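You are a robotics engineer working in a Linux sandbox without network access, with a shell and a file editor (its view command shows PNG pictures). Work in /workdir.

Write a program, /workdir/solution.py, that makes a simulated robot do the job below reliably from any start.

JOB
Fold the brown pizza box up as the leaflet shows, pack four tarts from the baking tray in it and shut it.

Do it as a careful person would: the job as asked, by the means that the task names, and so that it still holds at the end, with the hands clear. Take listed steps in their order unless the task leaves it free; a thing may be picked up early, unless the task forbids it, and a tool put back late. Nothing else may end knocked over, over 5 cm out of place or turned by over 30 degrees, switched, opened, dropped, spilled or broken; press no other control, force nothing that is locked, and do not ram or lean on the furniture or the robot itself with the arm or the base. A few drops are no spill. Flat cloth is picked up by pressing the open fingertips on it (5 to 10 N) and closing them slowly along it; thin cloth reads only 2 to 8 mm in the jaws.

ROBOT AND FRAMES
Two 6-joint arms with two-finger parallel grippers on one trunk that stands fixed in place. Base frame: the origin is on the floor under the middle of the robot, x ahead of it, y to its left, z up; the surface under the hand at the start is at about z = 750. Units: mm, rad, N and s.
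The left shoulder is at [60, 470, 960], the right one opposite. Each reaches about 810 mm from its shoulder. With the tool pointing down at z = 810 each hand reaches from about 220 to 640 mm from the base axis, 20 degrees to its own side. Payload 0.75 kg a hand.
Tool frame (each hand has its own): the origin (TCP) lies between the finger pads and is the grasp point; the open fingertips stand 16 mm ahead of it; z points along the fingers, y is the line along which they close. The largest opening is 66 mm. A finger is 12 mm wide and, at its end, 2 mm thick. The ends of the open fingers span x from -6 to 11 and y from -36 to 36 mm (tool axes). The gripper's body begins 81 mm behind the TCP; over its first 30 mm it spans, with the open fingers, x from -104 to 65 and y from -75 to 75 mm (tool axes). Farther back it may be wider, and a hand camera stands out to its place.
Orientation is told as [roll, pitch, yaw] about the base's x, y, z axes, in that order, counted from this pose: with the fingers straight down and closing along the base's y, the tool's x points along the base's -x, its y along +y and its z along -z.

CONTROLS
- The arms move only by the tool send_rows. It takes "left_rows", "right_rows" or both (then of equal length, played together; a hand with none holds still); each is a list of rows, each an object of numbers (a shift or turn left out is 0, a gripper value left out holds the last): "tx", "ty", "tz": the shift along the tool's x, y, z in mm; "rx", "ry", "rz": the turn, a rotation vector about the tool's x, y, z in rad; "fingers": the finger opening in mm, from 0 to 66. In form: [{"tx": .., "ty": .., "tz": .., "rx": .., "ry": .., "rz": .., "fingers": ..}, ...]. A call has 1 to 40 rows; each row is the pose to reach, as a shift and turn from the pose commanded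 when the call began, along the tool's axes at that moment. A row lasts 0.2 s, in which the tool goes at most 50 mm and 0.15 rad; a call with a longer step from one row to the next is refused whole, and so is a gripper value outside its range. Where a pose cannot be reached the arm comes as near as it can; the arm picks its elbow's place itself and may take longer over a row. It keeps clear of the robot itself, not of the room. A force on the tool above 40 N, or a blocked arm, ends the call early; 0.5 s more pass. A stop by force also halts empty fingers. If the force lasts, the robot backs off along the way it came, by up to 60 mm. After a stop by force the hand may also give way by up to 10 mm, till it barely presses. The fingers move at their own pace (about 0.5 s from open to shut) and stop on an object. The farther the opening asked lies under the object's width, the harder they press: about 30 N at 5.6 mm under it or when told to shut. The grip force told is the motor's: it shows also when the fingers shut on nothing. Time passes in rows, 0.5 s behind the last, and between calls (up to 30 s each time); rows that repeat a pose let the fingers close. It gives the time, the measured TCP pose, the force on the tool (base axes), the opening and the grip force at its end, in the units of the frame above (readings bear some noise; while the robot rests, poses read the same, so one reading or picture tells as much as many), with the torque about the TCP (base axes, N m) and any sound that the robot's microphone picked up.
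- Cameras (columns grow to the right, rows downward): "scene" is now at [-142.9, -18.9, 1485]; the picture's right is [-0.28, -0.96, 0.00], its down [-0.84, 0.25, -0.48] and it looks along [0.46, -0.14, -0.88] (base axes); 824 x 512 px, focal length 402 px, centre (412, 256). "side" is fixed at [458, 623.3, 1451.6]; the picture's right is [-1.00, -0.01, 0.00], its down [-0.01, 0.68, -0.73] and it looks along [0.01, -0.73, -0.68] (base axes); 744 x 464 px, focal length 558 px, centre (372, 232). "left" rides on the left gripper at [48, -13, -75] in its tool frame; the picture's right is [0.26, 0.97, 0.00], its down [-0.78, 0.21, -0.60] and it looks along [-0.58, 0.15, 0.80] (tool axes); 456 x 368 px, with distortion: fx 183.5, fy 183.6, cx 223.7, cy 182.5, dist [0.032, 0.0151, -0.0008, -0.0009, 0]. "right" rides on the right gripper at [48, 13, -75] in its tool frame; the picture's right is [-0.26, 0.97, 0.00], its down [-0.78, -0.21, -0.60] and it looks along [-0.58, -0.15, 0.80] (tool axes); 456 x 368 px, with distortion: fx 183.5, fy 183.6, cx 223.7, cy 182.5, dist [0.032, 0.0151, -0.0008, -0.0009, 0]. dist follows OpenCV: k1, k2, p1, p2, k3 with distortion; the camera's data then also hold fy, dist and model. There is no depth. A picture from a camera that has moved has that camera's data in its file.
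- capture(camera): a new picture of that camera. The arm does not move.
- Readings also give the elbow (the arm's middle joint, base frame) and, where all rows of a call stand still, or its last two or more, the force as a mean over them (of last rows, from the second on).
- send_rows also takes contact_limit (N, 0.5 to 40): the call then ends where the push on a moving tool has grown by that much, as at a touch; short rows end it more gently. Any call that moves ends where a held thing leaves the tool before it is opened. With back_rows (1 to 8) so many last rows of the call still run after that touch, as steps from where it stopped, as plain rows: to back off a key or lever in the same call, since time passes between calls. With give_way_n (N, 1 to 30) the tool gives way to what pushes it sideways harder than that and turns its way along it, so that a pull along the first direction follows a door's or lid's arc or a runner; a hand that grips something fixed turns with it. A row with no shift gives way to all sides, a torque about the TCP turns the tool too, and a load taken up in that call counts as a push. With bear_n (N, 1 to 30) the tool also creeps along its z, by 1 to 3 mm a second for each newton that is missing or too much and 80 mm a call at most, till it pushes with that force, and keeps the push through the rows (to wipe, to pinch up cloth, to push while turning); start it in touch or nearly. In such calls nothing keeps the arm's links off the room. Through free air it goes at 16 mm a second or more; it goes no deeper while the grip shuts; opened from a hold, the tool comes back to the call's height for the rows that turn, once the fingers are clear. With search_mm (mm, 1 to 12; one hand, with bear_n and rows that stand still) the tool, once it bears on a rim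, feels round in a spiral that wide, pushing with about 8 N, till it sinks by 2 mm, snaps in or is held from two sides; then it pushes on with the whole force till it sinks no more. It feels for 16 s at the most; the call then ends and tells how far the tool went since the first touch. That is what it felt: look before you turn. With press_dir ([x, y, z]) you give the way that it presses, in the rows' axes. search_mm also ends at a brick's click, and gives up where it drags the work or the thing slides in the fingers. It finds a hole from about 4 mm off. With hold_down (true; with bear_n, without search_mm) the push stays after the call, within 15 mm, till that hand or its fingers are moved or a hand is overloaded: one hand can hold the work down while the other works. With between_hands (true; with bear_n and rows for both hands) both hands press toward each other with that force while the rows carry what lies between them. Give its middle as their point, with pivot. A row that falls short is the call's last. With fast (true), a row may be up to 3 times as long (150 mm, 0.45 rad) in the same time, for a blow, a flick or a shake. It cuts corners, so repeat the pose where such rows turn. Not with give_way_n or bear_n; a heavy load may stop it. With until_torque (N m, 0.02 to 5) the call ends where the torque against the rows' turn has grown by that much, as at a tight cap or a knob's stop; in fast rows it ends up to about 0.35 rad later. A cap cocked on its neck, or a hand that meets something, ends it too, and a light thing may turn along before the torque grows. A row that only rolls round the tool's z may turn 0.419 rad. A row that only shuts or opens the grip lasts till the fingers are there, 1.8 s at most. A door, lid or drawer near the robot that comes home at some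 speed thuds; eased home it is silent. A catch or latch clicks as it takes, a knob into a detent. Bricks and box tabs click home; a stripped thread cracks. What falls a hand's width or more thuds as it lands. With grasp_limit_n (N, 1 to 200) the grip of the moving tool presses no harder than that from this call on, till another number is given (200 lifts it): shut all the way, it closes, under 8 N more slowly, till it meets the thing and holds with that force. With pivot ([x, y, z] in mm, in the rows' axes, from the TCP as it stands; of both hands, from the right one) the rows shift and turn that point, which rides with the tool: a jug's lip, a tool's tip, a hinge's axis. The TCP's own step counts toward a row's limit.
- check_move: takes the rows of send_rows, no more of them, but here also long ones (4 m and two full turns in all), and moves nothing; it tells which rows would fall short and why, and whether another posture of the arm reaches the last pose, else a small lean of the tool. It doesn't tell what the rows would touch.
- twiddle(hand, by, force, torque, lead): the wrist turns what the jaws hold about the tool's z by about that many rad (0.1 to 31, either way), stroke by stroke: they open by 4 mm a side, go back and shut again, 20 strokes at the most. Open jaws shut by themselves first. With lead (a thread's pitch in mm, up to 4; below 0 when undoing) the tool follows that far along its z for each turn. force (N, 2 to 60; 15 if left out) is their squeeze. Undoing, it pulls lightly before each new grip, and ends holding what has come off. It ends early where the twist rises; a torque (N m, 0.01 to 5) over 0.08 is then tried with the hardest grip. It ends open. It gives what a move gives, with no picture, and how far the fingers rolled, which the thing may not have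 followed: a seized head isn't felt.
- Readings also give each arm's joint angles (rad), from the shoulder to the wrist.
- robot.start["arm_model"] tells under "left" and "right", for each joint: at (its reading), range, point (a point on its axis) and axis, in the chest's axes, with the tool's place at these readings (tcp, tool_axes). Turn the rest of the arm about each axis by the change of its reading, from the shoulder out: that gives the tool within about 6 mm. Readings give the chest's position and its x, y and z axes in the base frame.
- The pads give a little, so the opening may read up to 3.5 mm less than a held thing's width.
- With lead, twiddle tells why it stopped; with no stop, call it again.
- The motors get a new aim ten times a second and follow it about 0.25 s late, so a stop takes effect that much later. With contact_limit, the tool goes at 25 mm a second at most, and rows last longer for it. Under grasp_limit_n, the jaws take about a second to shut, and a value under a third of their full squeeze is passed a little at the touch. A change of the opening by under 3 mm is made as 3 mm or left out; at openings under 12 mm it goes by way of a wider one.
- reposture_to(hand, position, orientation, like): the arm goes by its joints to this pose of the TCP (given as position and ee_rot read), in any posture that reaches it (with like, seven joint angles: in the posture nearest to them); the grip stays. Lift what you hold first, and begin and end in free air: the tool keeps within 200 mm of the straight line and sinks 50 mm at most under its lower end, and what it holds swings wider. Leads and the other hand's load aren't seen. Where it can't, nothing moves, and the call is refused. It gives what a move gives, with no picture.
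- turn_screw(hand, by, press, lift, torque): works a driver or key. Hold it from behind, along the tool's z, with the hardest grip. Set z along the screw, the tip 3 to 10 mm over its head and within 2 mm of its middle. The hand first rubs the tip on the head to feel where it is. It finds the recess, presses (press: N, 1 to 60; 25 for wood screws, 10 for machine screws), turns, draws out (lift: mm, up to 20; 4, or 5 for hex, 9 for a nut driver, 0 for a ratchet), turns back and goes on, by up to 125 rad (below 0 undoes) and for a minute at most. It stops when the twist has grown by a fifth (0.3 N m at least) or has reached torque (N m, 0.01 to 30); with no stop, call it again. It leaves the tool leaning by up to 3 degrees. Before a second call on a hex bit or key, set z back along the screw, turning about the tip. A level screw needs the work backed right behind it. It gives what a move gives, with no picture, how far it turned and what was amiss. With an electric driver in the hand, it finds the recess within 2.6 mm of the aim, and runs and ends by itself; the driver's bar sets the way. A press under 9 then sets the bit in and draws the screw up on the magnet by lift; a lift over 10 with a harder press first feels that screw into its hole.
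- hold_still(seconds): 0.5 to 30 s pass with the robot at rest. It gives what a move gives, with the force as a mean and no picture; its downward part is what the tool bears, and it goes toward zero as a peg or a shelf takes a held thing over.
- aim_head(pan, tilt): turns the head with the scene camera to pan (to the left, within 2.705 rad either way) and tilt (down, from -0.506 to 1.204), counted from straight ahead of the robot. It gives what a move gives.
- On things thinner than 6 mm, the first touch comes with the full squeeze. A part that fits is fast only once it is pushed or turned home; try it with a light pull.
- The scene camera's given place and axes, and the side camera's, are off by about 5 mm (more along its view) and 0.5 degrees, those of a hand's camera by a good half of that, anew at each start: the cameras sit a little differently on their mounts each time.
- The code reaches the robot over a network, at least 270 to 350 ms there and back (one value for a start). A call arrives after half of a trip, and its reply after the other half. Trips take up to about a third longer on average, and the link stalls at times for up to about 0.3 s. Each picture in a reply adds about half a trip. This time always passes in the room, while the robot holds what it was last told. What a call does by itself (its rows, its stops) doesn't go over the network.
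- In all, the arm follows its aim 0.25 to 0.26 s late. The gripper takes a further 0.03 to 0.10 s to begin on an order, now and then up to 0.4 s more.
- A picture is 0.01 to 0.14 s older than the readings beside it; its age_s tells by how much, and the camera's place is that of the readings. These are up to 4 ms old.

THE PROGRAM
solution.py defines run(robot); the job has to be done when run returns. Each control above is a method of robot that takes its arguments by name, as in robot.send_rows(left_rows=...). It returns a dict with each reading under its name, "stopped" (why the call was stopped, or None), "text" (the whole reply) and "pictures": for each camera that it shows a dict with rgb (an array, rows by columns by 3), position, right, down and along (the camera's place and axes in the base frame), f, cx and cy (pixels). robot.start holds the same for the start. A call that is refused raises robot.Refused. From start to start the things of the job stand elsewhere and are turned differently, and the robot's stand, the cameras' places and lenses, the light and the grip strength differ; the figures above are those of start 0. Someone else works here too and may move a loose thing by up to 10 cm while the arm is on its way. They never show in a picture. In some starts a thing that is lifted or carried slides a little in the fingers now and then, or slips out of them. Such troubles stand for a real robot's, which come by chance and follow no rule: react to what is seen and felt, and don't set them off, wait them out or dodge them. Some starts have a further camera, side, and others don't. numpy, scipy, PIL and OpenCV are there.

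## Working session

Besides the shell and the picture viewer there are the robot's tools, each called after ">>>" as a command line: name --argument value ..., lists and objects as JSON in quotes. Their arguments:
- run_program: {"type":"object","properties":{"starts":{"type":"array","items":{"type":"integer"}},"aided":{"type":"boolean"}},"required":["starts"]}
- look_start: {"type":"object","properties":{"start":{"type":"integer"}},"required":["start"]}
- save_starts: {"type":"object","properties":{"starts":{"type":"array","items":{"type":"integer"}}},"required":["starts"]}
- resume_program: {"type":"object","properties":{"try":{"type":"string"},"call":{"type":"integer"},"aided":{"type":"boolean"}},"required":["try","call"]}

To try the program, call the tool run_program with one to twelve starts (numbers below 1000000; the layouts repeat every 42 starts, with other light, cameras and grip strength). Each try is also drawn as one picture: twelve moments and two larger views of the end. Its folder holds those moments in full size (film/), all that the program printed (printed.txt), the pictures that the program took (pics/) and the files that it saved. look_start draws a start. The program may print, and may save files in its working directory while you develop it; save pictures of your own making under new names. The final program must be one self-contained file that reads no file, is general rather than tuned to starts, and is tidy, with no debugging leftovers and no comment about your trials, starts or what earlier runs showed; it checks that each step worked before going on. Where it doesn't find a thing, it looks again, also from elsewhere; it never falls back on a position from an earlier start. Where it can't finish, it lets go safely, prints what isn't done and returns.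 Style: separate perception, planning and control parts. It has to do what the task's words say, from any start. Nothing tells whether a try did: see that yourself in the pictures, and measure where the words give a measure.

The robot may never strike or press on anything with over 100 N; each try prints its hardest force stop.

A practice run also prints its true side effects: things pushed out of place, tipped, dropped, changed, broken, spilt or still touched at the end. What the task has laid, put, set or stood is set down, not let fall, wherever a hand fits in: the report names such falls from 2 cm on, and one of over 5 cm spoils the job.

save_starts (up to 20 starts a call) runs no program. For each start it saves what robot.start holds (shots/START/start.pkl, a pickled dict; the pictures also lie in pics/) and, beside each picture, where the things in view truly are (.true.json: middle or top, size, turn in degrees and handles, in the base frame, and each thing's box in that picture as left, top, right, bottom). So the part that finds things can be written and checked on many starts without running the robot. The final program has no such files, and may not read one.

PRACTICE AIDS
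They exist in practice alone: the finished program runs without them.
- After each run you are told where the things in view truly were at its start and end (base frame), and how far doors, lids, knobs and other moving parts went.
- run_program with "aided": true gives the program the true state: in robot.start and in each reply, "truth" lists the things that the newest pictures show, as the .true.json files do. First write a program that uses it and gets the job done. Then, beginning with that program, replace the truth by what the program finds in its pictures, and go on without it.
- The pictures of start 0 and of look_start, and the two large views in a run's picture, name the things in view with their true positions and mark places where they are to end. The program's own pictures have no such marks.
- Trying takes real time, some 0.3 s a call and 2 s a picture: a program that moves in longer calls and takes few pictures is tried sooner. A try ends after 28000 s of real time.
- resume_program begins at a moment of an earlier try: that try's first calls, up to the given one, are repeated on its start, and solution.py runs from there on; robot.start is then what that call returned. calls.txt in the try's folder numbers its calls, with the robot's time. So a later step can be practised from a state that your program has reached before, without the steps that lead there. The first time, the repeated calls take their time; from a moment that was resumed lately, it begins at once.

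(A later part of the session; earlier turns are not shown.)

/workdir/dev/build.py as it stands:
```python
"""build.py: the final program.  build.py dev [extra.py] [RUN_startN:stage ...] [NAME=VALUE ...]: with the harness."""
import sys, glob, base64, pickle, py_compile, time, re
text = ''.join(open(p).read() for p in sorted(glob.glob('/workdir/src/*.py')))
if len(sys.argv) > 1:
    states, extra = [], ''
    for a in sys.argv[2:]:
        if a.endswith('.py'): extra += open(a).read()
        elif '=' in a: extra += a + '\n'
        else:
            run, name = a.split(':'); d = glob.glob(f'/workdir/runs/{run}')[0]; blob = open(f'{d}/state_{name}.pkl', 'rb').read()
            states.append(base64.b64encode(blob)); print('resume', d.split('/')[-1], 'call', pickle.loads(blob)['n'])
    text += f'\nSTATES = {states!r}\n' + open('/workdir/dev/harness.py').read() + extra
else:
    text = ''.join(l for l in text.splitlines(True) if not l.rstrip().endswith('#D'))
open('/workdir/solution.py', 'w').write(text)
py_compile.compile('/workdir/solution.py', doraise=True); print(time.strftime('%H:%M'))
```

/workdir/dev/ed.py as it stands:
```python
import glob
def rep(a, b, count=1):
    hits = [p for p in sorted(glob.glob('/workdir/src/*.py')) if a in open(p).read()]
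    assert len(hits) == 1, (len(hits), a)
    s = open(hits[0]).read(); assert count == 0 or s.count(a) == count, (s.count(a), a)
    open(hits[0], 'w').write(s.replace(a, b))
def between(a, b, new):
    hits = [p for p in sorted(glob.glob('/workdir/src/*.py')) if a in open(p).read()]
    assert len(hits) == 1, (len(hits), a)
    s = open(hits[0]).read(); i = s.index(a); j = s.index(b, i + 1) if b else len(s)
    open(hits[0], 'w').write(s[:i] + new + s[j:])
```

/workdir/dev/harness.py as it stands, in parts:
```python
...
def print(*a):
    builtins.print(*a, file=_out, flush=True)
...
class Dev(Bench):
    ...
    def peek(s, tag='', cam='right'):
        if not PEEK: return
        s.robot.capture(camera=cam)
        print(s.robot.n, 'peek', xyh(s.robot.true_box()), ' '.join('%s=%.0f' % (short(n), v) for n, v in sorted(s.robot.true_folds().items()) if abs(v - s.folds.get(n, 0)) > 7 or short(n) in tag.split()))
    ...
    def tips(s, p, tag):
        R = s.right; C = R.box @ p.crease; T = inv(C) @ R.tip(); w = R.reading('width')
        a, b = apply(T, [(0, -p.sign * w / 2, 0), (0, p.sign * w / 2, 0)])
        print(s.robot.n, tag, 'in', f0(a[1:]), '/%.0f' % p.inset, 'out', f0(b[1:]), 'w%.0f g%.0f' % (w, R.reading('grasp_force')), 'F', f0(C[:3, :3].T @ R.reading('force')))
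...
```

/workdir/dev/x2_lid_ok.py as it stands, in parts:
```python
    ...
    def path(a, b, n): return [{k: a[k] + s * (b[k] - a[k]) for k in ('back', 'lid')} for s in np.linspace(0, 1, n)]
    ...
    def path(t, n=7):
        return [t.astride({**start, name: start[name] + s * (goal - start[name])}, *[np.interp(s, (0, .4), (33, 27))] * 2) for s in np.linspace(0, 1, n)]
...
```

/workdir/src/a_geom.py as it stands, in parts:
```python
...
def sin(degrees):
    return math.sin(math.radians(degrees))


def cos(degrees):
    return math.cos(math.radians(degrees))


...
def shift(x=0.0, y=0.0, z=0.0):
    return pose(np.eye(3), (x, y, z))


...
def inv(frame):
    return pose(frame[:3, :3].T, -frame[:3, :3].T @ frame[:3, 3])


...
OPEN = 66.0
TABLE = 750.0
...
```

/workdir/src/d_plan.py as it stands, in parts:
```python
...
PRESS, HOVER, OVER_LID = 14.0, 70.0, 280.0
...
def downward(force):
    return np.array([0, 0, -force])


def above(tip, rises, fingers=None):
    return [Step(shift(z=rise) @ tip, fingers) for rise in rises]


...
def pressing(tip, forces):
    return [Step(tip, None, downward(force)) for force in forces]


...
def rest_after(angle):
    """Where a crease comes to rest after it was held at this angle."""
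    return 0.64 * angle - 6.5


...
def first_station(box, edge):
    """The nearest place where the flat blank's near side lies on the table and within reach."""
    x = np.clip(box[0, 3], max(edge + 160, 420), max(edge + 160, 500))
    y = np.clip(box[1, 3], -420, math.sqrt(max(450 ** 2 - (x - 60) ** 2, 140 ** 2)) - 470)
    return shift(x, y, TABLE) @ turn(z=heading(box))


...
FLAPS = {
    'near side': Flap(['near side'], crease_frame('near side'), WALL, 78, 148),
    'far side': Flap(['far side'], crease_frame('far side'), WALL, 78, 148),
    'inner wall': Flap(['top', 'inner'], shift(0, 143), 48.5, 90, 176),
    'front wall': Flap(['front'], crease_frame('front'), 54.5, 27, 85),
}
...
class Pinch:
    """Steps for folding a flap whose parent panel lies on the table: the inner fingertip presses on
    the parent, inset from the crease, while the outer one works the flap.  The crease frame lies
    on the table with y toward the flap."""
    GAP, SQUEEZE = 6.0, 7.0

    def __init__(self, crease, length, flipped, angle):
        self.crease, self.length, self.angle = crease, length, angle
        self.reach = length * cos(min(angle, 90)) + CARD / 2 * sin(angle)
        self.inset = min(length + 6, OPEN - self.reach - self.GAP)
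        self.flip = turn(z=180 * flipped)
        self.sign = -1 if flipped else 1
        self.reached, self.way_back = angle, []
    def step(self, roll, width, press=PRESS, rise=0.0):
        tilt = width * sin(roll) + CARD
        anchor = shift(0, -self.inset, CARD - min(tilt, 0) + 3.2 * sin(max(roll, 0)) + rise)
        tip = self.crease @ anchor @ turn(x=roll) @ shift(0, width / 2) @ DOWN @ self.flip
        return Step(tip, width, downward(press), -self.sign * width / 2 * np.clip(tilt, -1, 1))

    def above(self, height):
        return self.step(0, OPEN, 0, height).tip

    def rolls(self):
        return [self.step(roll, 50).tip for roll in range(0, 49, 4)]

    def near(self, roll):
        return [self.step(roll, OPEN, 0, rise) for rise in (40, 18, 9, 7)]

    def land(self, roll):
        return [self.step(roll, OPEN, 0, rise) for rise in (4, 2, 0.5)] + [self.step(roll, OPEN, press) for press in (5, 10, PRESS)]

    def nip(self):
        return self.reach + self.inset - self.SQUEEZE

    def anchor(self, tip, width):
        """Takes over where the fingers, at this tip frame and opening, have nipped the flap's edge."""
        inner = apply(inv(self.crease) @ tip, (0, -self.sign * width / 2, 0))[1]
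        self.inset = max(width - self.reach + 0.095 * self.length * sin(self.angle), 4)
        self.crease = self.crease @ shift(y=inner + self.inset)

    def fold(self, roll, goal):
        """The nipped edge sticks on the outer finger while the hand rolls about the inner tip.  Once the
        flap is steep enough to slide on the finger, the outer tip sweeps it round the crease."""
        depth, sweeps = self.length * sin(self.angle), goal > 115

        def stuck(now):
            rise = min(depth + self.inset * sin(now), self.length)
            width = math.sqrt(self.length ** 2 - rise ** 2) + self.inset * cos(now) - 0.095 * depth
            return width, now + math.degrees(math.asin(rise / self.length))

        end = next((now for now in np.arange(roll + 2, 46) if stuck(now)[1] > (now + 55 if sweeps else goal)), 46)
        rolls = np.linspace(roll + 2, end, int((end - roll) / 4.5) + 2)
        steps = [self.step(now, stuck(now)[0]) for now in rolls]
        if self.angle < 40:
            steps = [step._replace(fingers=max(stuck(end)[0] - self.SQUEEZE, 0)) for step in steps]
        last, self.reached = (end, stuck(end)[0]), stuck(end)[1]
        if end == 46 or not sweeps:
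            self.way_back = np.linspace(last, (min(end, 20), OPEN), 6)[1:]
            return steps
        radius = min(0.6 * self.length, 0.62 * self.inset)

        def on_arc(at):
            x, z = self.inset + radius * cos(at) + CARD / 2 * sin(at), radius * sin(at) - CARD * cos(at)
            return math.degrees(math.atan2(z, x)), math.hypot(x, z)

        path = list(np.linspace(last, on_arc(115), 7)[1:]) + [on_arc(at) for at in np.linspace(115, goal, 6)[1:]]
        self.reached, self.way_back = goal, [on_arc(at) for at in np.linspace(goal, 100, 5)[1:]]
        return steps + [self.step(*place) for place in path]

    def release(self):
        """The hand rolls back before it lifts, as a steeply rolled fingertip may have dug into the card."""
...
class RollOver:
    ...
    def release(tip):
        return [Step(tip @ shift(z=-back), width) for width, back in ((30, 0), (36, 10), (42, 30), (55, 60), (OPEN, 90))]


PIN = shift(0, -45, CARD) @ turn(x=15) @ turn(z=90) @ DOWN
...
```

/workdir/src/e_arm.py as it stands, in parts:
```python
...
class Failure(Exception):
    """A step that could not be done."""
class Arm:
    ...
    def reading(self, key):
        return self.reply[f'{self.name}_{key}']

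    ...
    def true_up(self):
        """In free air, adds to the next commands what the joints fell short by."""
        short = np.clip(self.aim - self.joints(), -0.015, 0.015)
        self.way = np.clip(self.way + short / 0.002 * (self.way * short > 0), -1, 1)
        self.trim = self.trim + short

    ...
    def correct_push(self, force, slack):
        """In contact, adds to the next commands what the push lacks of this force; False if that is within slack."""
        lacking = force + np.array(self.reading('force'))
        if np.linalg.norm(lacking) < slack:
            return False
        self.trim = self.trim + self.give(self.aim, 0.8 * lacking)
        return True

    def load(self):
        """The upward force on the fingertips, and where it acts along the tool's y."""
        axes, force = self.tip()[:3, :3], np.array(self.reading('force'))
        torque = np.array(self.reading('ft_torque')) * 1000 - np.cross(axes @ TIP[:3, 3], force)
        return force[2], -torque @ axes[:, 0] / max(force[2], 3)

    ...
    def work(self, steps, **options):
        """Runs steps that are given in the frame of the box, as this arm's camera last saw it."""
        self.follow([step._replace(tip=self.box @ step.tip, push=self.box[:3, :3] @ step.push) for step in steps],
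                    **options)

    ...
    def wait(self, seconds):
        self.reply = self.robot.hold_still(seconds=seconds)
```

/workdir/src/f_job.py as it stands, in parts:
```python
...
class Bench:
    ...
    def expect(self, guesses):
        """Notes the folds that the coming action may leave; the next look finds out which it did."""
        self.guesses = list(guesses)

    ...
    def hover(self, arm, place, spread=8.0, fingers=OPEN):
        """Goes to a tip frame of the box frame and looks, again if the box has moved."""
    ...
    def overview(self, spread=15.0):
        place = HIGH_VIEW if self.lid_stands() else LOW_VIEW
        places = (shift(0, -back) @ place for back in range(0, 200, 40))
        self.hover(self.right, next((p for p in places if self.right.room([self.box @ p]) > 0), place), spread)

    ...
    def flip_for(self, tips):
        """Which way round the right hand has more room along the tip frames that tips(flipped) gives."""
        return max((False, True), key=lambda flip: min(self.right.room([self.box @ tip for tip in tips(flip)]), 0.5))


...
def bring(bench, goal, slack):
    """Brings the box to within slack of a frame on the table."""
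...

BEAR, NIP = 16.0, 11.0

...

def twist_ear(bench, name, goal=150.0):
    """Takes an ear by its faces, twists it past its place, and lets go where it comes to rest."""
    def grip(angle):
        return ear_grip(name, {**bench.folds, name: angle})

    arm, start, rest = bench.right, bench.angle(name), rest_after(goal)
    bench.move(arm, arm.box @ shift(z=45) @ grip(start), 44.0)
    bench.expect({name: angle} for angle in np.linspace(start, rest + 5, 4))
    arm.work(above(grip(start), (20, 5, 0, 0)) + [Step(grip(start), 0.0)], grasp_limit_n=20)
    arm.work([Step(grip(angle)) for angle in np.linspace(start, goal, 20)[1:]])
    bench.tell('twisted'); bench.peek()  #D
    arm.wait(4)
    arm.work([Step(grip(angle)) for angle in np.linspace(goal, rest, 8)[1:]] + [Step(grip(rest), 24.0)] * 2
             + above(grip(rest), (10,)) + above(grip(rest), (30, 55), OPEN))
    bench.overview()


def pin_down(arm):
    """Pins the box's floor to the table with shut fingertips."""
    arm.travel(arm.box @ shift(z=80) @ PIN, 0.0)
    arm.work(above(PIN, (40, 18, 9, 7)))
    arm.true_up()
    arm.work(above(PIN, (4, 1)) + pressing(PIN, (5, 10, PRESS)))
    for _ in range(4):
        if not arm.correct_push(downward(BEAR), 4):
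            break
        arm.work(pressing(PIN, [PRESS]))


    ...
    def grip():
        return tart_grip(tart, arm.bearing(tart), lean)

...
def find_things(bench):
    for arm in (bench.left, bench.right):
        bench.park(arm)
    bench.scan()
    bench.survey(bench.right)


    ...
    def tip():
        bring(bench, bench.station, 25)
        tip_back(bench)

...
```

```bash
cd /workdir && cat > /tmp/e.py <<'EOF'
import sys; sys.path.insert(0, '/workdir/dev')
from ed import *
between('BEAR, NIP = 16.0, 11.0', 'def twist_ear', '''def settle_press(arm, step):
    """Repeats a pressing step till the push is straight down and as strong as it should be."""
    for _ in range(4):
        if not arm.correct_push(downward(PRESS + 2), 3.5):
            return
        arm.work([step])


def level_tips(arm, plan, roll):
    """Rolls the pressing hand up till its inner fingertip just takes the load off the outer one; returns that roll."""
    rising = False
    for _ in range(16):
        settle_press(arm, plan.step(roll, OPEN))
        inner_bears = -plan.sign * arm.load()[1] > 0.3 * OPEN
        if inner_bears and rising:
            break
        rising = not inner_bears
        roll = max(roll + (0.3 if rising else -1.2), -6)
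        arm.work([plan.step(roll, OPEN)])
    return roll


def prise(bench, plan):
    """The first stroke on a flat flap, which gives the outer fingertip only its thickness to hold on to."""
    arm = bench.right
    arm.work(plan.near(plan.LEVEL))
    arm.true_up()
    arm.work(plan.land(plan.LEVEL), grasp_limit_n=10)
    roll = level_tips(arm, plan, plan.LEVEL)
    arm.work([plan.step(roll, OPEN, press) for press in (19, plan.FIRM, plan.FIRM)])
    arm.grip([OPEN - 4, plan.nip()])
    bench.tips(plan, 'nip %.1f' % roll)  #D
    plan.anchor(inv(arm.box) @ arm.tip(), arm.reading('width'))
    arm.work(plan.lift(roll, 4))
    arm.grip([plan.nip() - 8] * 2, grasp_limit_n=17)
    bench.tips(plan, 'regrip'); bench.peek('ns fs top inner front')  #D
    arm.work(plan.lift(4, 27))
    bench.tips(plan, 'lifted'); bench.peek('ns fs top inner front')  #D
    arm.work(plan.release())


def pinch(bench, plan, goal):
    """One stroke that folds a raised flap farther."""
    arm, roll = bench.right, -0.5
    arm.work(plan.near(roll))
    arm.true_up()
    arm.work(plan.land(roll), grasp_limit_n=11)
    settle_press(arm, plan.step(roll, OPEN))
    if plan.angle < 40:
        arm.grip([OPEN - 4, plan.nip()])
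        bench.tips(plan, 'nip')  #D
        plan.anchor(inv(arm.box) @ arm.tip(), arm.reading('width'))
    arm.work(plan.fold(roll, goal), bear_n=PRESS)
    bench.tips(plan, 'swept %.0f' % plan.reached); bench.peek()  #D
    if plan.reached >= goal:
        arm.wait(6)
    arm.work(plan.release())


def crease(bench, name, station):
    """Folds a flap that lies on the table till it rests at its least angle or more."""
    flap, corner = FLAPS[name], 6.0 * (name == 'front wall')

    def plan():
        angle = max(bench.angle(*flap.hinges), 0) + corner
        flipped = bench.flip_for(lambda flip: Pinch(flap.crease, flap.length, flip, angle).rolls())
        return Pinch(flap.crease, flap.length, flipped, angle)

    for _ in range(12):
        if bench.angle(*flap.hinges) >= flap.least:
            return
        bring(bench, station(), 25 if name == 'near side' else 50)
        bench.hover(bench.right, plan().above(HOVER + 3 * corner))
        stroke, count = plan(), len(flap.hinges)
        eased = {hinge: bench.angle(hinge) - 4 for hinge in ('top', 'inner') if corner}
        bench.expect([eased | dict.fromkeys(flap.hinges, bench.angle(*flap.hinges) / count)])
        if stroke.angle < 8:
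            prise(bench, stroke)
        else:
            pinch(bench, stroke, flap.goal)
        rests = np.linspace(bench.angle(*flap.hinges) / count, rest_after(stroke.reached / count) + 4, 4)
        bench.expect(eased | dict.fromkeys(flap.hinges, rest) for rest in rests)
        bench.overview()
    raise Failure(f'the {name} does not stay up')


''')
rep('''    arm.work(above(PIN, (4, 1)) + pressing(PIN, (5, 10, PRESS)))
    for _ in range(4):
        if not arm.correct_push(downward(BEAR), 4):
            break
        arm.work(pressing(PIN, [PRESS]))
''', '''    arm.work(above(PIN, (4, 1)) + pressing(PIN, (5, 10, PRESS)))
    settle_press(arm, *pressing(PIN, [PRESS]))
''')
rep('GAP, SQUEEZE = 6.0, 7.0', 'GAP, SQUEEZE, LEVEL, FIRM = 6.0, 7.0, -3.0, 23.0')
between('    def fold(self, roll, goal):', '        end = next(', '''    def stuck(self, roll):
        """The opening and the flap's angle at this roll, if the nipped edge sticks on the outer finger."""
        depth = self.length * sin(self.angle)
        rise = min(depth + self.inset * sin(roll), self.length)
        width = math.sqrt(self.length ** 2 - rise ** 2) + self.inset * cos(roll) - 0.095 * depth
        return width, roll + math.degrees(math.asin(rise / self.length))

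    def lift(self, start, end):
        """Rolls the hand about the firmly pressed inner tip, with the grip left as it is."""
        self.reached, self.way_back = self.stuck(end)[1], np.linspace((end, self.stuck(end)[0]), (20, OPEN), 4)[1:]
        return [self.step(roll, self.stuck(roll)[0], self.FIRM)._replace(fingers=None)
                for roll in np.linspace(start, end, int((end - start) / 2) + 2)[1:]]

    def fold(self, roll, goal):
        """The nipped edge sticks on the outer finger while the hand rolls about the inner tip.  Once the
        flap is steep enough to slide on the finger, the outer tip sweeps it round the crease."""
        stuck, sweeps = self.stuck, goal > 115
''')
EOF
python3 /tmp/e.py && cat > dev/x5.py <<'EOF'
def exp(bench):
    find_things(bench)
    for name, least in (('near side', 16), ('far side', 16), ('inner wall', 12)):
        FLAPS[name] = FLAPS[name]._replace(least=least)
    carry = lambda: first_station(bench.box, bench.edge)
    print('== near'); crease(bench, 'near side', carry)
    print('== far'); crease(bench, 'far side', lambda: shift(420, -320, TABLE))
    print('== inner'); crease(bench, 'inner wall', lambda: shift(420, -320, TABLE))
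EOF
python3 dev/build.py dev dev/x5.py && python3 dev/dry.py 0
```

```text
01:25
0 sim time 167
```

>>> run_program --starts '[0,6,14,10]' --aided true

```text
start 0: the program ran to its end; ended at 507 s after 230 calls; force stops 0; side effects: none; picture: runs/064_start0/film.png
truly, at the start (base frame, mm): brown pizza box middle [438.0, -149.0, 751.0], turned 156.0 degrees; tart middle [501.0, 224.0, 764.0], turned 87.0 degrees; brown pizza box inside top [438.0, -150.0, 753.0], turned 156.0 degrees; tart middle [564.0, 124.0, 764.0], turned 37.0 degrees; tart middle [583.0, 206.0, 764.0], turned 137.0 degrees; tart middle [482.0, 143.0, 764.0], turned -13.0 degrees; baking tray middle [532.0, 174.0, 754.0], turned -13.0 degrees; brown pizza box right front ear middle [385.0, 3.0, 751.0], turned to -0.0 degrees (shut 90.0, open 0.0); brown pizza box right side middle [337.0, -104.0, 751.0], turned to 0.0 degrees (shut 90.0, open 0.0); red towel middle [416.0, 440.0, 771.0], its own corners [[446.0, 491.0, 751.0], [460.0, 377.0, 751.0], [414.0, 402.0, 787.0], [389.0, 546.0, 751.0]], 27% lying open; brown pizza box right back ear middle [291.0, -209.0, 751.0], turned to 0.0 degrees (shut 90.0, open 0.0); brown pizza box inner wall middle [508.0, 7.0, 751.0], turned to 0.0 degrees (shut 90.0, open 0.0); brown pizza box wall top middle [497.0, -18.0, 751.0], turned to -0.0 degrees (shut 90.0, open 0.0); brown pizza box front wall middle [486.0, -43.0, 751.0], turned to -0.0 degrees (shut 90.0, open 0.0); brown pizza box back wall middle [391.0, -255.0, 751.0], turned to -0.0 degrees (shut 90.0, open 0.0); brown pizza box right lid wing middle [253.0, -317.0, 751.0], turned to 0.0 degrees (shut 90.0, open 0.0)
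truly, at the end (base frame, mm): brown pizza box middle [404.0, -338.0, 752.0], turned 162.0 degrees; tart middle [501.0, 224.0, 764.0], turned 87.0 degrees; brown pizza box inside top [403.0, -340.0, 753.0], turned 162.0 degrees; tart middle [564.0, 124.0, 764.0], turned 37.0 degrees; tart middle [583.0, 206.0, 764.0], turned 137.0 degrees; tart middle [482.0, 143.0, 764.0], turned -13.0 degrees; brown pizza box back wall middle [369.0, -449.0, 751.0], turned to 0.0 degrees (shut 90.0, open 0.0); brown pizza box right back ear middle [265.0, -415.0, 761.0], turned to -0.0 degrees (shut 90.0, open 0.0); brown pizza box left back ear middle [471.0, -481.0, 764.0], turned to 0.2 degrees (shut 90.0, open 0.0); brown pizza box lid middle [335.0, -554.0, 751.0], turned to -0.0 degrees (shut 90.0, open 0.0); brown pizza box right side middle [300.0, -305.0, 761.0], turned to 22.4 degrees (shut 90.0, open 0.0); brown pizza box right lid wing middle [238.0, -526.0, 752.0], turned to 0.0 degrees (shut 90.0, open 0.0); brown pizza box left side middle [506.0, -371.0, 764.0], turned to 30.8 degrees (shut 90.0, open 0.0); brown pizza box left lid wing middle [430.0, -588.0, 752.0], turned to 0.0 degrees (shut 90.0, open 0.0); red towel middle [416.0, 440.0, 771.0], its own corners [[446.0, 491.0, 751.0], [460.0, 377.0, 751.0], [414.0, 402.0, 787.0], [389.0, 546.0, 751.0]], 27% lying open; brown pizza box lid flap middle [303.0, -655.0, 752.0], turned to 0.0 degrees (shut 90.0, open 0.0)
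truly, parts that move: brown pizza box right front ear turns from 90 (shut) to 0 (open) degrees: -0 at the start, -0.2 to -0 on the way, -0.2 at the end; brown pizza box right side turns from 90 (shut) to 0 (open) degrees: 0 at the start, 0 to 51.9 on the way, 22.4 at the end; brown pizza box right back ear turns from 90 (shut) to 0 (open) degrees: 0 at the start, 0 to 0.2 on the way, -0 at the end; brown pizza box inner wall turns from 90 (shut) to 0 (open) degrees: 0 at the start, 0 to 46.5 on the way, 19.5 at the end; brown pizza box wall top turns from 90 (shut) to 0 (open) degrees: -0 at the start, -0.1 to 11.4 on the way, 0.5 at the end; brown pizza box front wall turns from 90 (shut) to 0 (open) degrees: -0 at the start, -0.3 to 0.6 on the way, -0.1 at the end; brown pizza box back wall turns from 90 (shut) to 0 (open) degrees: -0 at the start, -0 to 0.2 on the way, 0 at the end; brown pizza box right lid wing turns from 90 (shut) to 0 (open) degrees: 0 at the start, 0 to 0 on the way, 0 at the end

start 6: the program ran to its end; ended at 105 s after 50 calls; force stops 1, the hardest at 43 N; side effects: none; picture: runs/064_start6/film.png
truly, at the start (base frame, mm): brown pizza box middle [366.0, -313.0, 751.0], turned 168.0 degrees; tart middle [309.0, 50.0, 764.0], turned -118.0 degrees; brown pizza box inside top [366.0, -314.0, 753.0], turned 168.0 degrees; tart middle [396.0, -31.0, 764.0], turned 92.0 degrees; tart middle [393.0, 53.0, 764.0], turned 142.0 degrees; tart middle [312.0, -34.0, 764.0], turned -168.0 degrees; baking tray middle [352.0, 10.0, 754.0], turned 92.0 degrees; brown pizza box right side middle [258.0, -290.0, 751.0], turned to 0.0 degrees (shut 90.0, open 0.0); brown pizza box front wall middle [389.0, -199.0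, 751.0], turned to -0.0 degrees (shut 90.0, open 0.0); brown pizza box right front ear middle [281.0, -175.0, 751.0], turned to -0.0 degrees (shut 90.0, open 0.0); brown pizza box wall top middle [395.0, -172.0, 751.0], turned to -0.0 degrees (shut 90.0, open 0.0); brown pizza box inner wall middle [400.0, -146.0, 751.0], turned to 0.0 degrees (shut 90.0, open 0.0); brown pizza box back wall middle [343.0, -426.0, 751.0], turned to -0.0 degrees (shut 90.0, open 0.0); brown pizza box right back ear middle [235.0, -403.0, 751.0], turned to 0.0 degrees (shut 90.0, open 0.0); brown pizza box left side middle [474.0, -335.0, 751.0], turned to 0.0 degrees (shut 90.0, open 0.0); brown pizza box left front ear middle [498.0, -220.0, 751.0], turned to -0.0 degrees (shut 90.0, open 0.0)
truly, at the end (base frame, mm): brown pizza box middle [423.0, -313.0, 751.0], turned 165.0 degrees; tart middle [309.0, 50.0, 764.0], turned -118.0 degrees; brown pizza box inside top [422.0, -314.0, 753.0], turned 165.0 degrees; tart middle [396.0, -31.0, 764.0], turned 92.0 degrees; tart middle [393.0, 53.0, 764.0], turned 142.0 degrees; tart middle [312.0, -34.0, 764.0], turned -168.0 degrees; brown pizza box right side middle [316.0, -284.0, 757.0], turned to 12.0 degrees (shut 90.0, open 0.0); brown pizza box right front ear middle [347.0, -171.0, 757.0], turned to -0.0 degrees (shut 90.0, open 0.0); brown pizza box right back ear middle [287.0, -395.0, 757.0], turned to 0.3 degrees (shut 90.0, open 0.0); brown pizza box front wall middle [453.0, -201.0, 752.0], turned to 0.3 degrees (shut 90.0, open 0.0); brown pizza box back wall middle [393.0, -425.0, 752.0], turned to 0.1 degrees (shut 90.0, open 0.0); brown pizza box wall top middle [460.0, -174.0, 752.0], turned to -0.0 degrees (shut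 90.0, open 0.0); brown pizza box inner wall middle [467.0, -148.0, 752.0], turned to -0.0 degrees (shut 90.0, open 0.0); brown pizza box left side middle [530.0, -341.0, 752.0], turned to 0.2 degrees (shut 90.0, open 0.0); brown pizza box right lid wing middle [266.0, -508.0, 752.0], turned to 0.0 degrees (shut 90.0, open 0.0); brown pizza box left front ear middle [560.0, -228.0, 752.0], turned to -0.0 degrees (shut 90.0, open 0.0)
truly, parts that move: brown pizza box right side turns from 90 (shut) to 0 (open) degrees: 0 at the start, 0 to 33.8 on the way, 12 at the end; brown pizza box front wall turns from 90 (shut) to 0 (open) degrees: -0 at the start, -0 to 0.3 on the way, 0.3 at the end; brown pizza box right front ear turns from 90 (shut) to 0 (open) degrees: -0 at the start, -0 to -0 on the way, -0 at the end; brown pizza box wall top turns from 90 (shut) to 0 (open) degrees: -0 at the start, -0 to -0 on the way, -0 at the end; brown pizza box inner wall turns from 90 (shut) to 0 (open) degrees: 0 at the start, 0 to 0 on the way, -0 at the end; brown pizza box back wall turns from 90 (shut) to 0 (open) degrees: -0 at the start, -0 to 0.1 on the way, 0.1 at the end; brown pizza box right back ear turns from 90 (shut) to 0 (open) degrees: 0 at the start, 0 to 0.3 on the way, 0.3 at the end; brown pizza box left side turns from 90 (shut) to 0 (open) degrees: 0 at the start, 0 to 0.3 on the way, 0.2 at the end

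start 14: the program ran to its end; ended at 207 s after 89 calls; force stops 0; side effects: tart box is still touched; picture: runs/064_start14/film.png
truly, at the start (base frame, mm): brown pizza box middle [409.0, -345.0, 751.0], turned -152.0 degrees; tart middle [371.0, -13.0, 764.0], turned 38.0 degrees; brown pizza box inside top [410.0, -347.0, 753.0], turned -152.0 degrees; tart middle [438.0, 39.0, 764.0], turned 88.0 degrees; tart middle [320.0, 54.0, 764.0], turned 138.0 degrees; tart middle [386.0, 105.0, 764.0], turned -172.0 degrees; baking tray middle [379.0, 46.0, 754.0], turned 38.0 degrees; brown pizza box inner wall middle [330.0, -195.0, 751.0], turned to 0.0 degrees (shut 90.0, open 0.0); brown pizza box front wall middle [355.0, -243.0, 751.0], turned to -0.0 degrees (shut 90.0, open 0.0); brown pizza box wall top middle [343.0, -219.0, 751.0], turned to -0.0 degrees (shut 90.0, open 0.0); brown pizza box left front ear middle [452.0, -190.0, 751.0], turned to -0.0 degrees (shut 90.0, open 0.0); brown pizza box right front ear middle [257.0, -293.0, 751.0], turned to -0.0 degrees (shut 90.0, open 0.0); brown pizza box right side middle [311.0, -397.0, 751.0], turned to 0.0 degrees (shut 90.0, open 0.0); red towel middle [366.0, 340.0, 771.0], its own corners [[396.0, 391.0, 751.0], [410.0, 277.0, 751.0], [364.0, 302.0, 787.0], [339.0, 446.0, 751.0]], 27% lying open; brown pizza box left side middle [507.0, -294.0, 751.0], turned to 0.0 degrees (shut 90.0, open 0.0); brown pizza box back wall middle [463.0, -448.0, 751.0], turned to -0.0 degrees (shut 90.0, open 0.0)
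truly, at the end (base frame, mm): brown pizza box middle [399.0, -360.0, 751.0], turned -151.0 degrees; tart middle [371.0, -13.0, 764.0], turned 38.0 degrees; brown pizza box inside top [400.0, -361.0, 753.0], turned -151.0 degrees; tart middle [438.0, 39.0, 764.0], turned 88.0 degrees; tart middle [320.0, 54.0, 764.0], turned 138.0 degrees; tart middle [386.0, 105.0, 764.0], turned -172.0 degrees; brown pizza box left side middle [495.0, -308.0, 759.0], turned to 17.4 degrees (shut 90.0, open 0.0); brown pizza box left back ear middle [550.0, -409.0, 759.0], turned to 0.1 degrees (shut 90.0, open 0.0); brown pizza box left front ear middle [439.0, -205.0, 759.0], turned to 0.2 degrees (shut 90.0, open 0.0); brown pizza box back wall middle [454.0, -462.0, 751.0], turned to 0.0 degrees (shut 90.0, open 0.0); brown pizza box front wall middle [343.0, -258.0, 752.0], turned to 0.2 degrees (shut 90.0, open 0.0); brown pizza box wall top middle [330.0, -234.0, 752.0], turned to -0.0 degrees (shut 90.0, open 0.0); brown pizza box inner wall middle [317.0, -211.0, 752.0], turned to -0.0 degrees (shut 90.0, open 0.0); brown pizza box right side middle [303.0, -412.0, 762.0], turned to 24.6 degrees (shut 90.0, open 0.0); brown pizza box left lid wing middle [597.0, -513.0, 752.0], turned to 0.2 degrees (shut 90.0, open 0.0); brown pizza box right back ear middle [359.0, -513.0, 761.0], turned to 0.0 degrees (shut 90.0, open 0.0)
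truly, parts that move: brown pizza box inner wall turns from 90 (shut) to 0 (open) degrees: 0 at the start, 0 to 0 on the way, -0 at the end; brown pizza box front wall turns from 90 (shut) to 0 (open) degrees: -0 at the start, -0 to 0.4 on the way, 0.2 at the end; brown pizza box wall top turns from 90 (shut) to 0 (open) degrees: -0 at the start, -0 to -0 on the way, -0 at the end; brown pizza box left front ear turns from 90 (shut) to 0 (open) degrees: -0 at the start, -0 to 0.2 on the way, 0.2 at the end; brown pizza box right front ear turns from 90 (shut) to 0 (open) degrees: -0 at the start, -0 to -0 on the way, -0 at the end; brown pizza box right side turns from 90 (shut) to 0 (open) degrees: 0 at the start, 0 to 24.9 on the way, 24.6 at the end; brown pizza box left side turns from 90 (shut) to 0 (open) degrees: 0 at the start, 0 to 37.4 on the way, 17.4 at the end; brown pizza box back wall turns from 90 (shut) to 0 (open) degrees: -0 at the start, -0 to 0.1 on the way, 0 at the end

start 10: the program ran to its end; ended at 212 s after 95 calls; force stops 0; side effects: tart box is still touched; tart box left side is still touched; picture: runs/064_start10/film.png
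truly, at the start (base frame, mm): brown pizza box middle [418.0, -247.0, 751.0], turned -162.0 degrees; tart middle [488.0, 103.0, 764.0], turned -111.0 degrees; brown pizza box inside top [418.0, -248.0, 753.0], turned -162.0 degrees; tart middle [584.0, 33.0, 764.0], turned 99.0 degrees; tart middle [571.0, 116.0, 764.0], turned 149.0 degrees; tart middle [501.0, 20.0, 764.0], turned -161.0 degrees; brown pizza box inner wall middle [366.0, -85.0, 751.0], turned to 0.0 degrees (shut 90.0, open 0.0); brown pizza box right side middle [312.0, -281.0, 751.0], turned to 0.0 degrees (shut 90.0, open 0.0); brown pizza box front wall middle [382.0, -137.0, 751.0], turned to -0.0 degrees (shut 90.0, open 0.0); brown pizza box right front ear middle [277.0, -169.0, 751.0], turned to -0.0 degrees (shut 90.0, open 0.0); brown pizza box wall top middle [374.0, -110.0, 751.0], turned to -0.0 degrees (shut 90.0, open 0.0); baking tray middle [536.0, 68.0, 754.0], turned 99.0 degrees; brown pizza box left side middle [523.0, -213.0, 751.0], turned to 0.0 degrees (shut 90.0, open 0.0); brown pizza box back wall middle [453.0, -357.0, 751.0], turned to -0.0 degrees (shut 90.0, open 0.0); brown pizza box left front ear middle [487.0, -101.0, 751.0], turned to -0.0 degrees (shut 90.0, open 0.0); brown pizza box right back ear middle [348.0, -390.0, 751.0], turned to 0.0 degrees (shut 90.0, open 0.0)
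truly, at the end (base frame, mm): brown pizza box middle [395.0, -326.0, 751.0], turned -158.0 degrees; tart middle [488.0, 103.0, 764.0], turned -111.0 degrees; brown pizza box inside top [396.0, -327.0, 753.0], turned -158.0 degrees; tart middle [584.0, 33.0, 764.0], turned 99.0 degrees; tart middle [571.0, 116.0, 764.0], turned 149.0 degrees; tart middle [501.0, 20.0, 764.0], turned -161.0 degrees; brown pizza box left side middle [493.0, -287.0, 767.0], turned to 38.8 degrees (shut 90.0, open 0.0); brown pizza box left front ear middle [450.0, -178.0, 767.0], turned to 0.1 degrees (shut 90.0, open 0.0); brown pizza box left back ear middle [536.0, -394.0, 767.0], turned to 0.1 degrees (shut 90.0, open 0.0); brown pizza box front wall middle [353.0, -218.0, 752.0], turned to 0.4 degrees (shut 90.0, open 0.0); brown pizza box back wall middle [438.0, -433.0, 751.0], turned to 0.0 degrees (shut 90.0, open 0.0); brown pizza box wall top middle [342.0, -193.0, 752.0], turned to -0.1 degrees (shut 90.0, open 0.0); brown pizza box inner wall middle [332.0, -168.0, 752.0], turned to -0.0 degrees (shut 90.0, open 0.0); brown pizza box right side middle [295.0, -366.0, 763.0], turned to 27.4 degrees (shut 90.0, open 0.0); brown pizza box right front ear middle [252.0, -257.0, 763.0], turned to -0.1 degrees (shut 90.0, open 0.0); brown pizza box left lid wing middle [574.0, -502.0, 752.0], turned to 0.0 degrees (shut 90.0, open 0.0)
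truly, parts that move: brown pizza box inner wall turns from 90 (shut) to 0 (open) degrees: 0 at the start, 0 to 0 on the way, -0 at the end; brown pizza box right side turns from 90 (shut) to 0 (open) degrees: 0 at the start, 0 to 58.4 on the way, 27.4 at the end; brown pizza box front wall turns from 90 (shut) to 0 (open) degrees: -0 at the start, -0 to 0.6 on the way, 0.4 at the end; brown pizza box right front ear turns from 90 (shut) to 0 (open) degrees: -0 at the start, -0.1 to -0 on the way, -0.1 at the end; brown pizza box wall top turns from 90 (shut) to 0 (open) degrees: -0 at the start, -0.1 to -0 on the way, -0.1 at the end; brown pizza box left side turns from 90 (shut) to 0 (open) degrees: 0 at the start, 0 to 38.8 on the way, 38.8 at the end; brown pizza box back wall turns from 90 (shut) to 0 (open) degrees: -0 at the start, -0 to 0.1 on the way, 0 at the end; brown pizza box left front ear turns from 90 (shut) to 0 (open) degrees: -0 at the start, -0 to 0.2 on the way, 0.1 at the end
```

```bash
cd /workdir && for d in runs/064*; do echo $d; grep -v "^[0-9]* lookR.*] $" $d/out.txt | sed -e 's/lookR.*T\[[^]]*\]/look/' | cut -c1-150; done
```

```text
runs/064_start0
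6 scan 0.81 [442 -156 -23] T[438 -149 -24]
== near
30 nip -2.1 in [-12 3] /12 out [47 0] w59 g8 F [-3 0 28]
32 regrip in [-11 3] /11 out [48 7] w58 g17 F [-4 2 29]
33 peek [437 -228 -22] fs=0 front=0 inner=0 ns=8 top=0
34 lifted in [-7 3] /11 out [32 22] w43 g0 F [0 -0 20]
35 peek [437 -228 -22] fs=0 front=0 inner=0 ns=5 top=0
38 look ns=4(5)
46 nip -2.4 in [-12 3] /12 out [47 0] w59 g8 F [-2 0 29]
48 regrip in [-11 3] /11 out [47 7] w58 g17 F [-4 3 26]
49 peek [438 -228 -22] fs=0 front=0 inner=0 ns=14 top=0
50 lifted in [-4 3] /11 out [38 24] w47 g4 F [-4 4 24]
51 peek [442 -231 -22] fs=0 front=0 inner=0 ns=32 top=0
54 look ns=9(11)
59 nip in [-10 3] /12 out [48 2] w58 g9 F [2 -1 16]
60 swept 65 in [-4 4] /11 out [28 36] w46 g2 F [-2 3 17]
61 peek [449 -234 -23] ns=52
65 look ns=23(23)
== far
82 nip -1.8 in [-14 2] /12 out [47 0] w62 g8 F [0 1 21]
84 regrip in [-14 2] /14 out [47 7] w61 g17 F [-2 6 17]
85 peek [411 -310 -20] fs=8 front=0 inner=-0 ns=23 top=-0
86 lifted in [-13 3] /14 out [29 24] w46 g0 F [-4 3 15]
87 peek [410 -310 -20] fs=2 front=0 inner=-0 ns=23 top=0
98 nip -2.4 in [-11 2] /12 out [48 -0] w59 g9 F [0 -1 20]
100 regrip in [-5 2] /11 out [43 6] w48 g11 F [-1 2 15]
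101 peek [403 -309 -20] fs=9 front=1 inner=-0 ns=23 top=-0
102 lifted in [-7 3] /11 out [34 24] w46 g5 F [-3 5 11]
103 peek [399 -308 -21] fs=30 front=0 inner=-0 ns=23 top=-0
106 look fs=7(10)
116 nip -2.4 in [-12 2] /12 out [47 0] w59 g8 F [-0 -3 19]
118 regrip in [-6 2] /12 out [42 6] w48 g11 F [-2 2 17]
119 peek [391 -306 -20] fs=18 front=1 inner=-0 ns=23 top=-0
120 lifted in [-8 4] /12 out [33 24] w46 g6 F [-3 6 13]
121 peek [388 -305 -21] fs=40 front=0 inner=-0 ns=23 top=-0
124 look fs=13(16)
129 nip in [-12 2] /13 out [47 2] w59 g9 F [-0 -3 18]
130 swept 72 in [-12 4] /13 out [20 35] w45 g1 F [1 -0 18]
131 peek [374 -303 -22] fs=64
135 look fs=31(31)
== inner
147 nip -2.1 in [-12 2] /12 out [48 -0] w60 g8 F [-0 4 23]
149 regrip in [-11 2] /12 out [48 7] w59 g18 F [2 7 17]
150 peek [374 -303 -22] fs=31 front=-0 inner=4 ns=22 top=5
151 lifted in [-11 3] /12 out [32 24] w48 g8 F [2 5 16]
152 peek [371 -313 -21] fs=31 front=-0 inner=19 ns=22 top=11
165 nip -2.1 in [-11 2] /11 out [48 -0] w59 g8 F [-1 -2 20]
167 regrip in [-11 2] /11 out [47 6] w58 g17 F [2 3 17]
168 peek [369 -317 -21] fs=31 front=-0 inner=8 ns=22 top=4
169 lifted in [-8 3] /11 out [34 24] w47 g9 F [3 7 14]
170 peek [367 -325 -20] fs=31 front=-0 inner=24 ns=22 top=11
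192 nip -1.8 in [-12 2] /12 out [48 0] w60 g8 F [-1 -3 24]
194 regrip in [-6 2] /12 out [45 6] w51 g14 F [3 4 18]
195 peek [411 -315 -21] fs=31 front=-0 inner=11 ns=22 top=3
196 lifted in [-8 3] /12 out [35 25] w48 g5 F [4 7 14]
197 peek [410 -318 -20] fs=31 front=-0 inner=26 ns=22 top=11
211 nip -2.1 in [-12 2] /12 out [48 0] w60 g8 F [-1 -0 20]
213 regrip in [-5 2] /12 out [43 6] w49 g8 F [0 1 16]
214 peek [407 -325 -20] fs=31 front=-0 inner=14 ns=22 top=3
215 lifted in [-7 3] /12 out [35 24] w48 g6 F [3 6 14]
216 peek [407 -327 -19] fs=31 front=-0 inner=29 ns=22 top=10
219 look inner=5(?)
224 nip in [-12 2] /12 out [48 1] w60 g9 F [-1 -2 18]
225 swept 67 in [-9 3] /13 out [24 37] w46 g1 F [-4 -6 22]
226 peek [404 -338 -18] inner=46
230 look top=9(?) inner=9(?)
real 321 s
runs/064_start10
6 scan 0.83 [424 -240 16] T[418 -247 18]
== near
27 nip -2.1 in [-10 3] /12 out [47 1] w58 g10 F [1 -0 25]
29 regrip in [-10 3] /10 out [48 7] w57 g16 F [-1 2 27]
30 peek [417 -247 18] fs=0 front=0 inner=-0 ns=8 top=-0
31 lifted in [-5 4] /10 out [32 22] w42 g0 F [0 -2 20]
32 peek [417 -247 18] fs=0 front=0 inner=-0 ns=9 top=-0
35 look ns=9(9)
40 nip in [-8 3] /12 out [48 2] w57 g8 F [1 -4 16]
41 swept 65 in [-1 5] /10 out [31 38] w46 g6 F [-2 7 23]
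42 peek [417 -247 18] ns=58
46 look ns=33(28)
== far
61 nip -2.4 in [-11 2] /12 out [48 -0] w59 g9 F [-1 -1 24]
63 regrip in [-11 3] /11 out [47 7] w58 g16 F [-1 4 21]
64 peek [421 -312 20] fs=9 front=0 inner=0 ns=28 top=-0
65 lifted in [-9 3] /11 out [29 21] w42 g0 F [-2 6 15]
66 peek [419 -313 20] fs=4 front=0 inner=-0 ns=28 top=-0
80 nip -2.1 in [-12 3] /12 out [47 0] w60 g10 F [0 -1 21]
82 regrip in [-11 3] /12 out [47 7] w59 g16 F [-1 5 18]
83 peek [417 -315 20] fs=13 front=0 inner=-0 ns=28 top=-0
84 lifted in [-12 3] /12 out [31 24] w48 g6 F [-0 8 13]
85 peek [406 -320 21] fs=32 front=1 inner=-0 ns=28 top=-0
88 look fs=8(11)
93 nip in [-11 2] /12 out [47 1] w58 g12 F [-1 -3 19]
   TEXT 94 right hand out of reach, approached as far as the arm can: row 9 (row 9: the arm can't take that pose from this posture; short by 2.0 mm an
   STOP 94 short of its goal [5.5, 3.4, 9.9]
FAILURE the right arm was short of its goal send:1159 < follow:1121 < work:1125 < pinch:1451 < crease:1478 < exp:2015 < run:1997
real 137 s
runs/064_start14
6 scan 0.86 [406 -334 26] T[409 -345 28]
== near
24 nip -2.4 in [-10 2] /12 out [48 -0] w58 g10 F [0 -1 23]
26 regrip in [-10 2] /10 out [47 6] w58 g16 F [-2 0 24]
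27 peek [408 -346 28] fs=0 front=0 inner=-0 ns=8 top=-0
28 lifted in [-2 3] /10 out [35 21] w42 g0 F [1 -1 20]
29 peek [409 -345 28] fs=0 front=0 inner=-0 ns=9 top=-0
32 look ns=9(9)
37 nip in [-10 2] /12 out [49 2] w60 g9 F [-0 -0 15]
   STOP 38 stopped in row 12 (right hand): the held thing left the tool; the comm [1.3, 0.9, 6.3]
40 swept 67 in [-12 4] /13 out [19 35] w44 g0 F [0 5 8]
41 peek [422 -342 27] ns=25
45 look ns=25(25)
== far
58 nip -3.0 in [-11 3] /12 out [47 -0] w58 g9 F [-1 0 20]
60 regrip in [-10 3] /10 out [48 8] w58 g16 F [-1 2 18]
61 peek [425 -340 27] fs=9 front=0 inner=-0 ns=25 top=-0
62 lifted in [-7 4] /10 out [31 23] w43 g0 F [0 7 12]
63 peek [424 -341 27] fs=5 front=0 inner=-0 ns=25 top=-0
74 nip -2.4 in [-12 2] /12 out [48 -0] w60 g7 F [-1 2 20]
76 regrip in [-12 3] /12 out [47 7] w59 g15 F [0 5 16]
77 peek [422 -344 27] fs=14 front=0 inner=-0 ns=25 top=-0
78 lifted in [-11 4] /12 out [31 24] w47 g7 F [-1 7 14]
79 peek [414 -349 28] fs=33 front=0 inner=-0 ns=25 top=-0
82 look fs=9(12)
87 nip in [-11 2] /12 out [48 2] w59 g10 F [-0 -4 18]
   TEXT 88 right hand out of reach, approached as far as the arm can: row 9 (row 9: the arm can't take that pose from this posture; short by 3.0 mm an
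   STOP 88 short of its goal [2.5, 0.1, 7.3]
FAILURE the right arm was short of its goal send:1159 < follow:1121 < work:1125 < pinch:1451 < crease:1478 < exp:2015 < run:1997
real 138 s
runs/064_start6
6 scan 0.78 [374 -306 -12] T[366 -313 -12]
== near
27 nip -2.4 in [-10 3] /12 out [47 0] w58 g9 F [-0 -0 25]
29 regrip in [-9 3] /10 out [48 7] w57 g16 F [-2 2 24]
30 peek [417 -313 -14] fs=0 front=0 inner=0 ns=9 top=0
31 lifted in [-5 3] /10 out [32 22] w42 g0 F [0 -2 17]
32 peek [414 -312 -14] fs=0 front=0 inner=-0 ns=2 top=0
35 look ns=3(2)
43 nip -2.4 in [-12 3] /12 out [47 0] w59 g9 F [-2 1 27]
45 regrip in [-11 3] /11 out [47 7] w59 g16 F [-2 1 27]
46 peek [417 -312 -14] fs=0 front=0 inner=-0 ns=11 top=0
47 lifted in [-0 3] /11 out [41 25] w47 g8 F [-3 8 25]
48 peek [417 -312 -14] fs=0 front=0 inner=-0 ns=34 top=0
   STOP 49 stopped in row 3 (right hand): the force on the tool passed its limit  [-1.3, -0.3, 2.2]
FAILURE the right arm was stopped in row 3 (right hand): the force on the tool passed its limit at 43 N (the readings are from after the stop); the co
real 75 s
```

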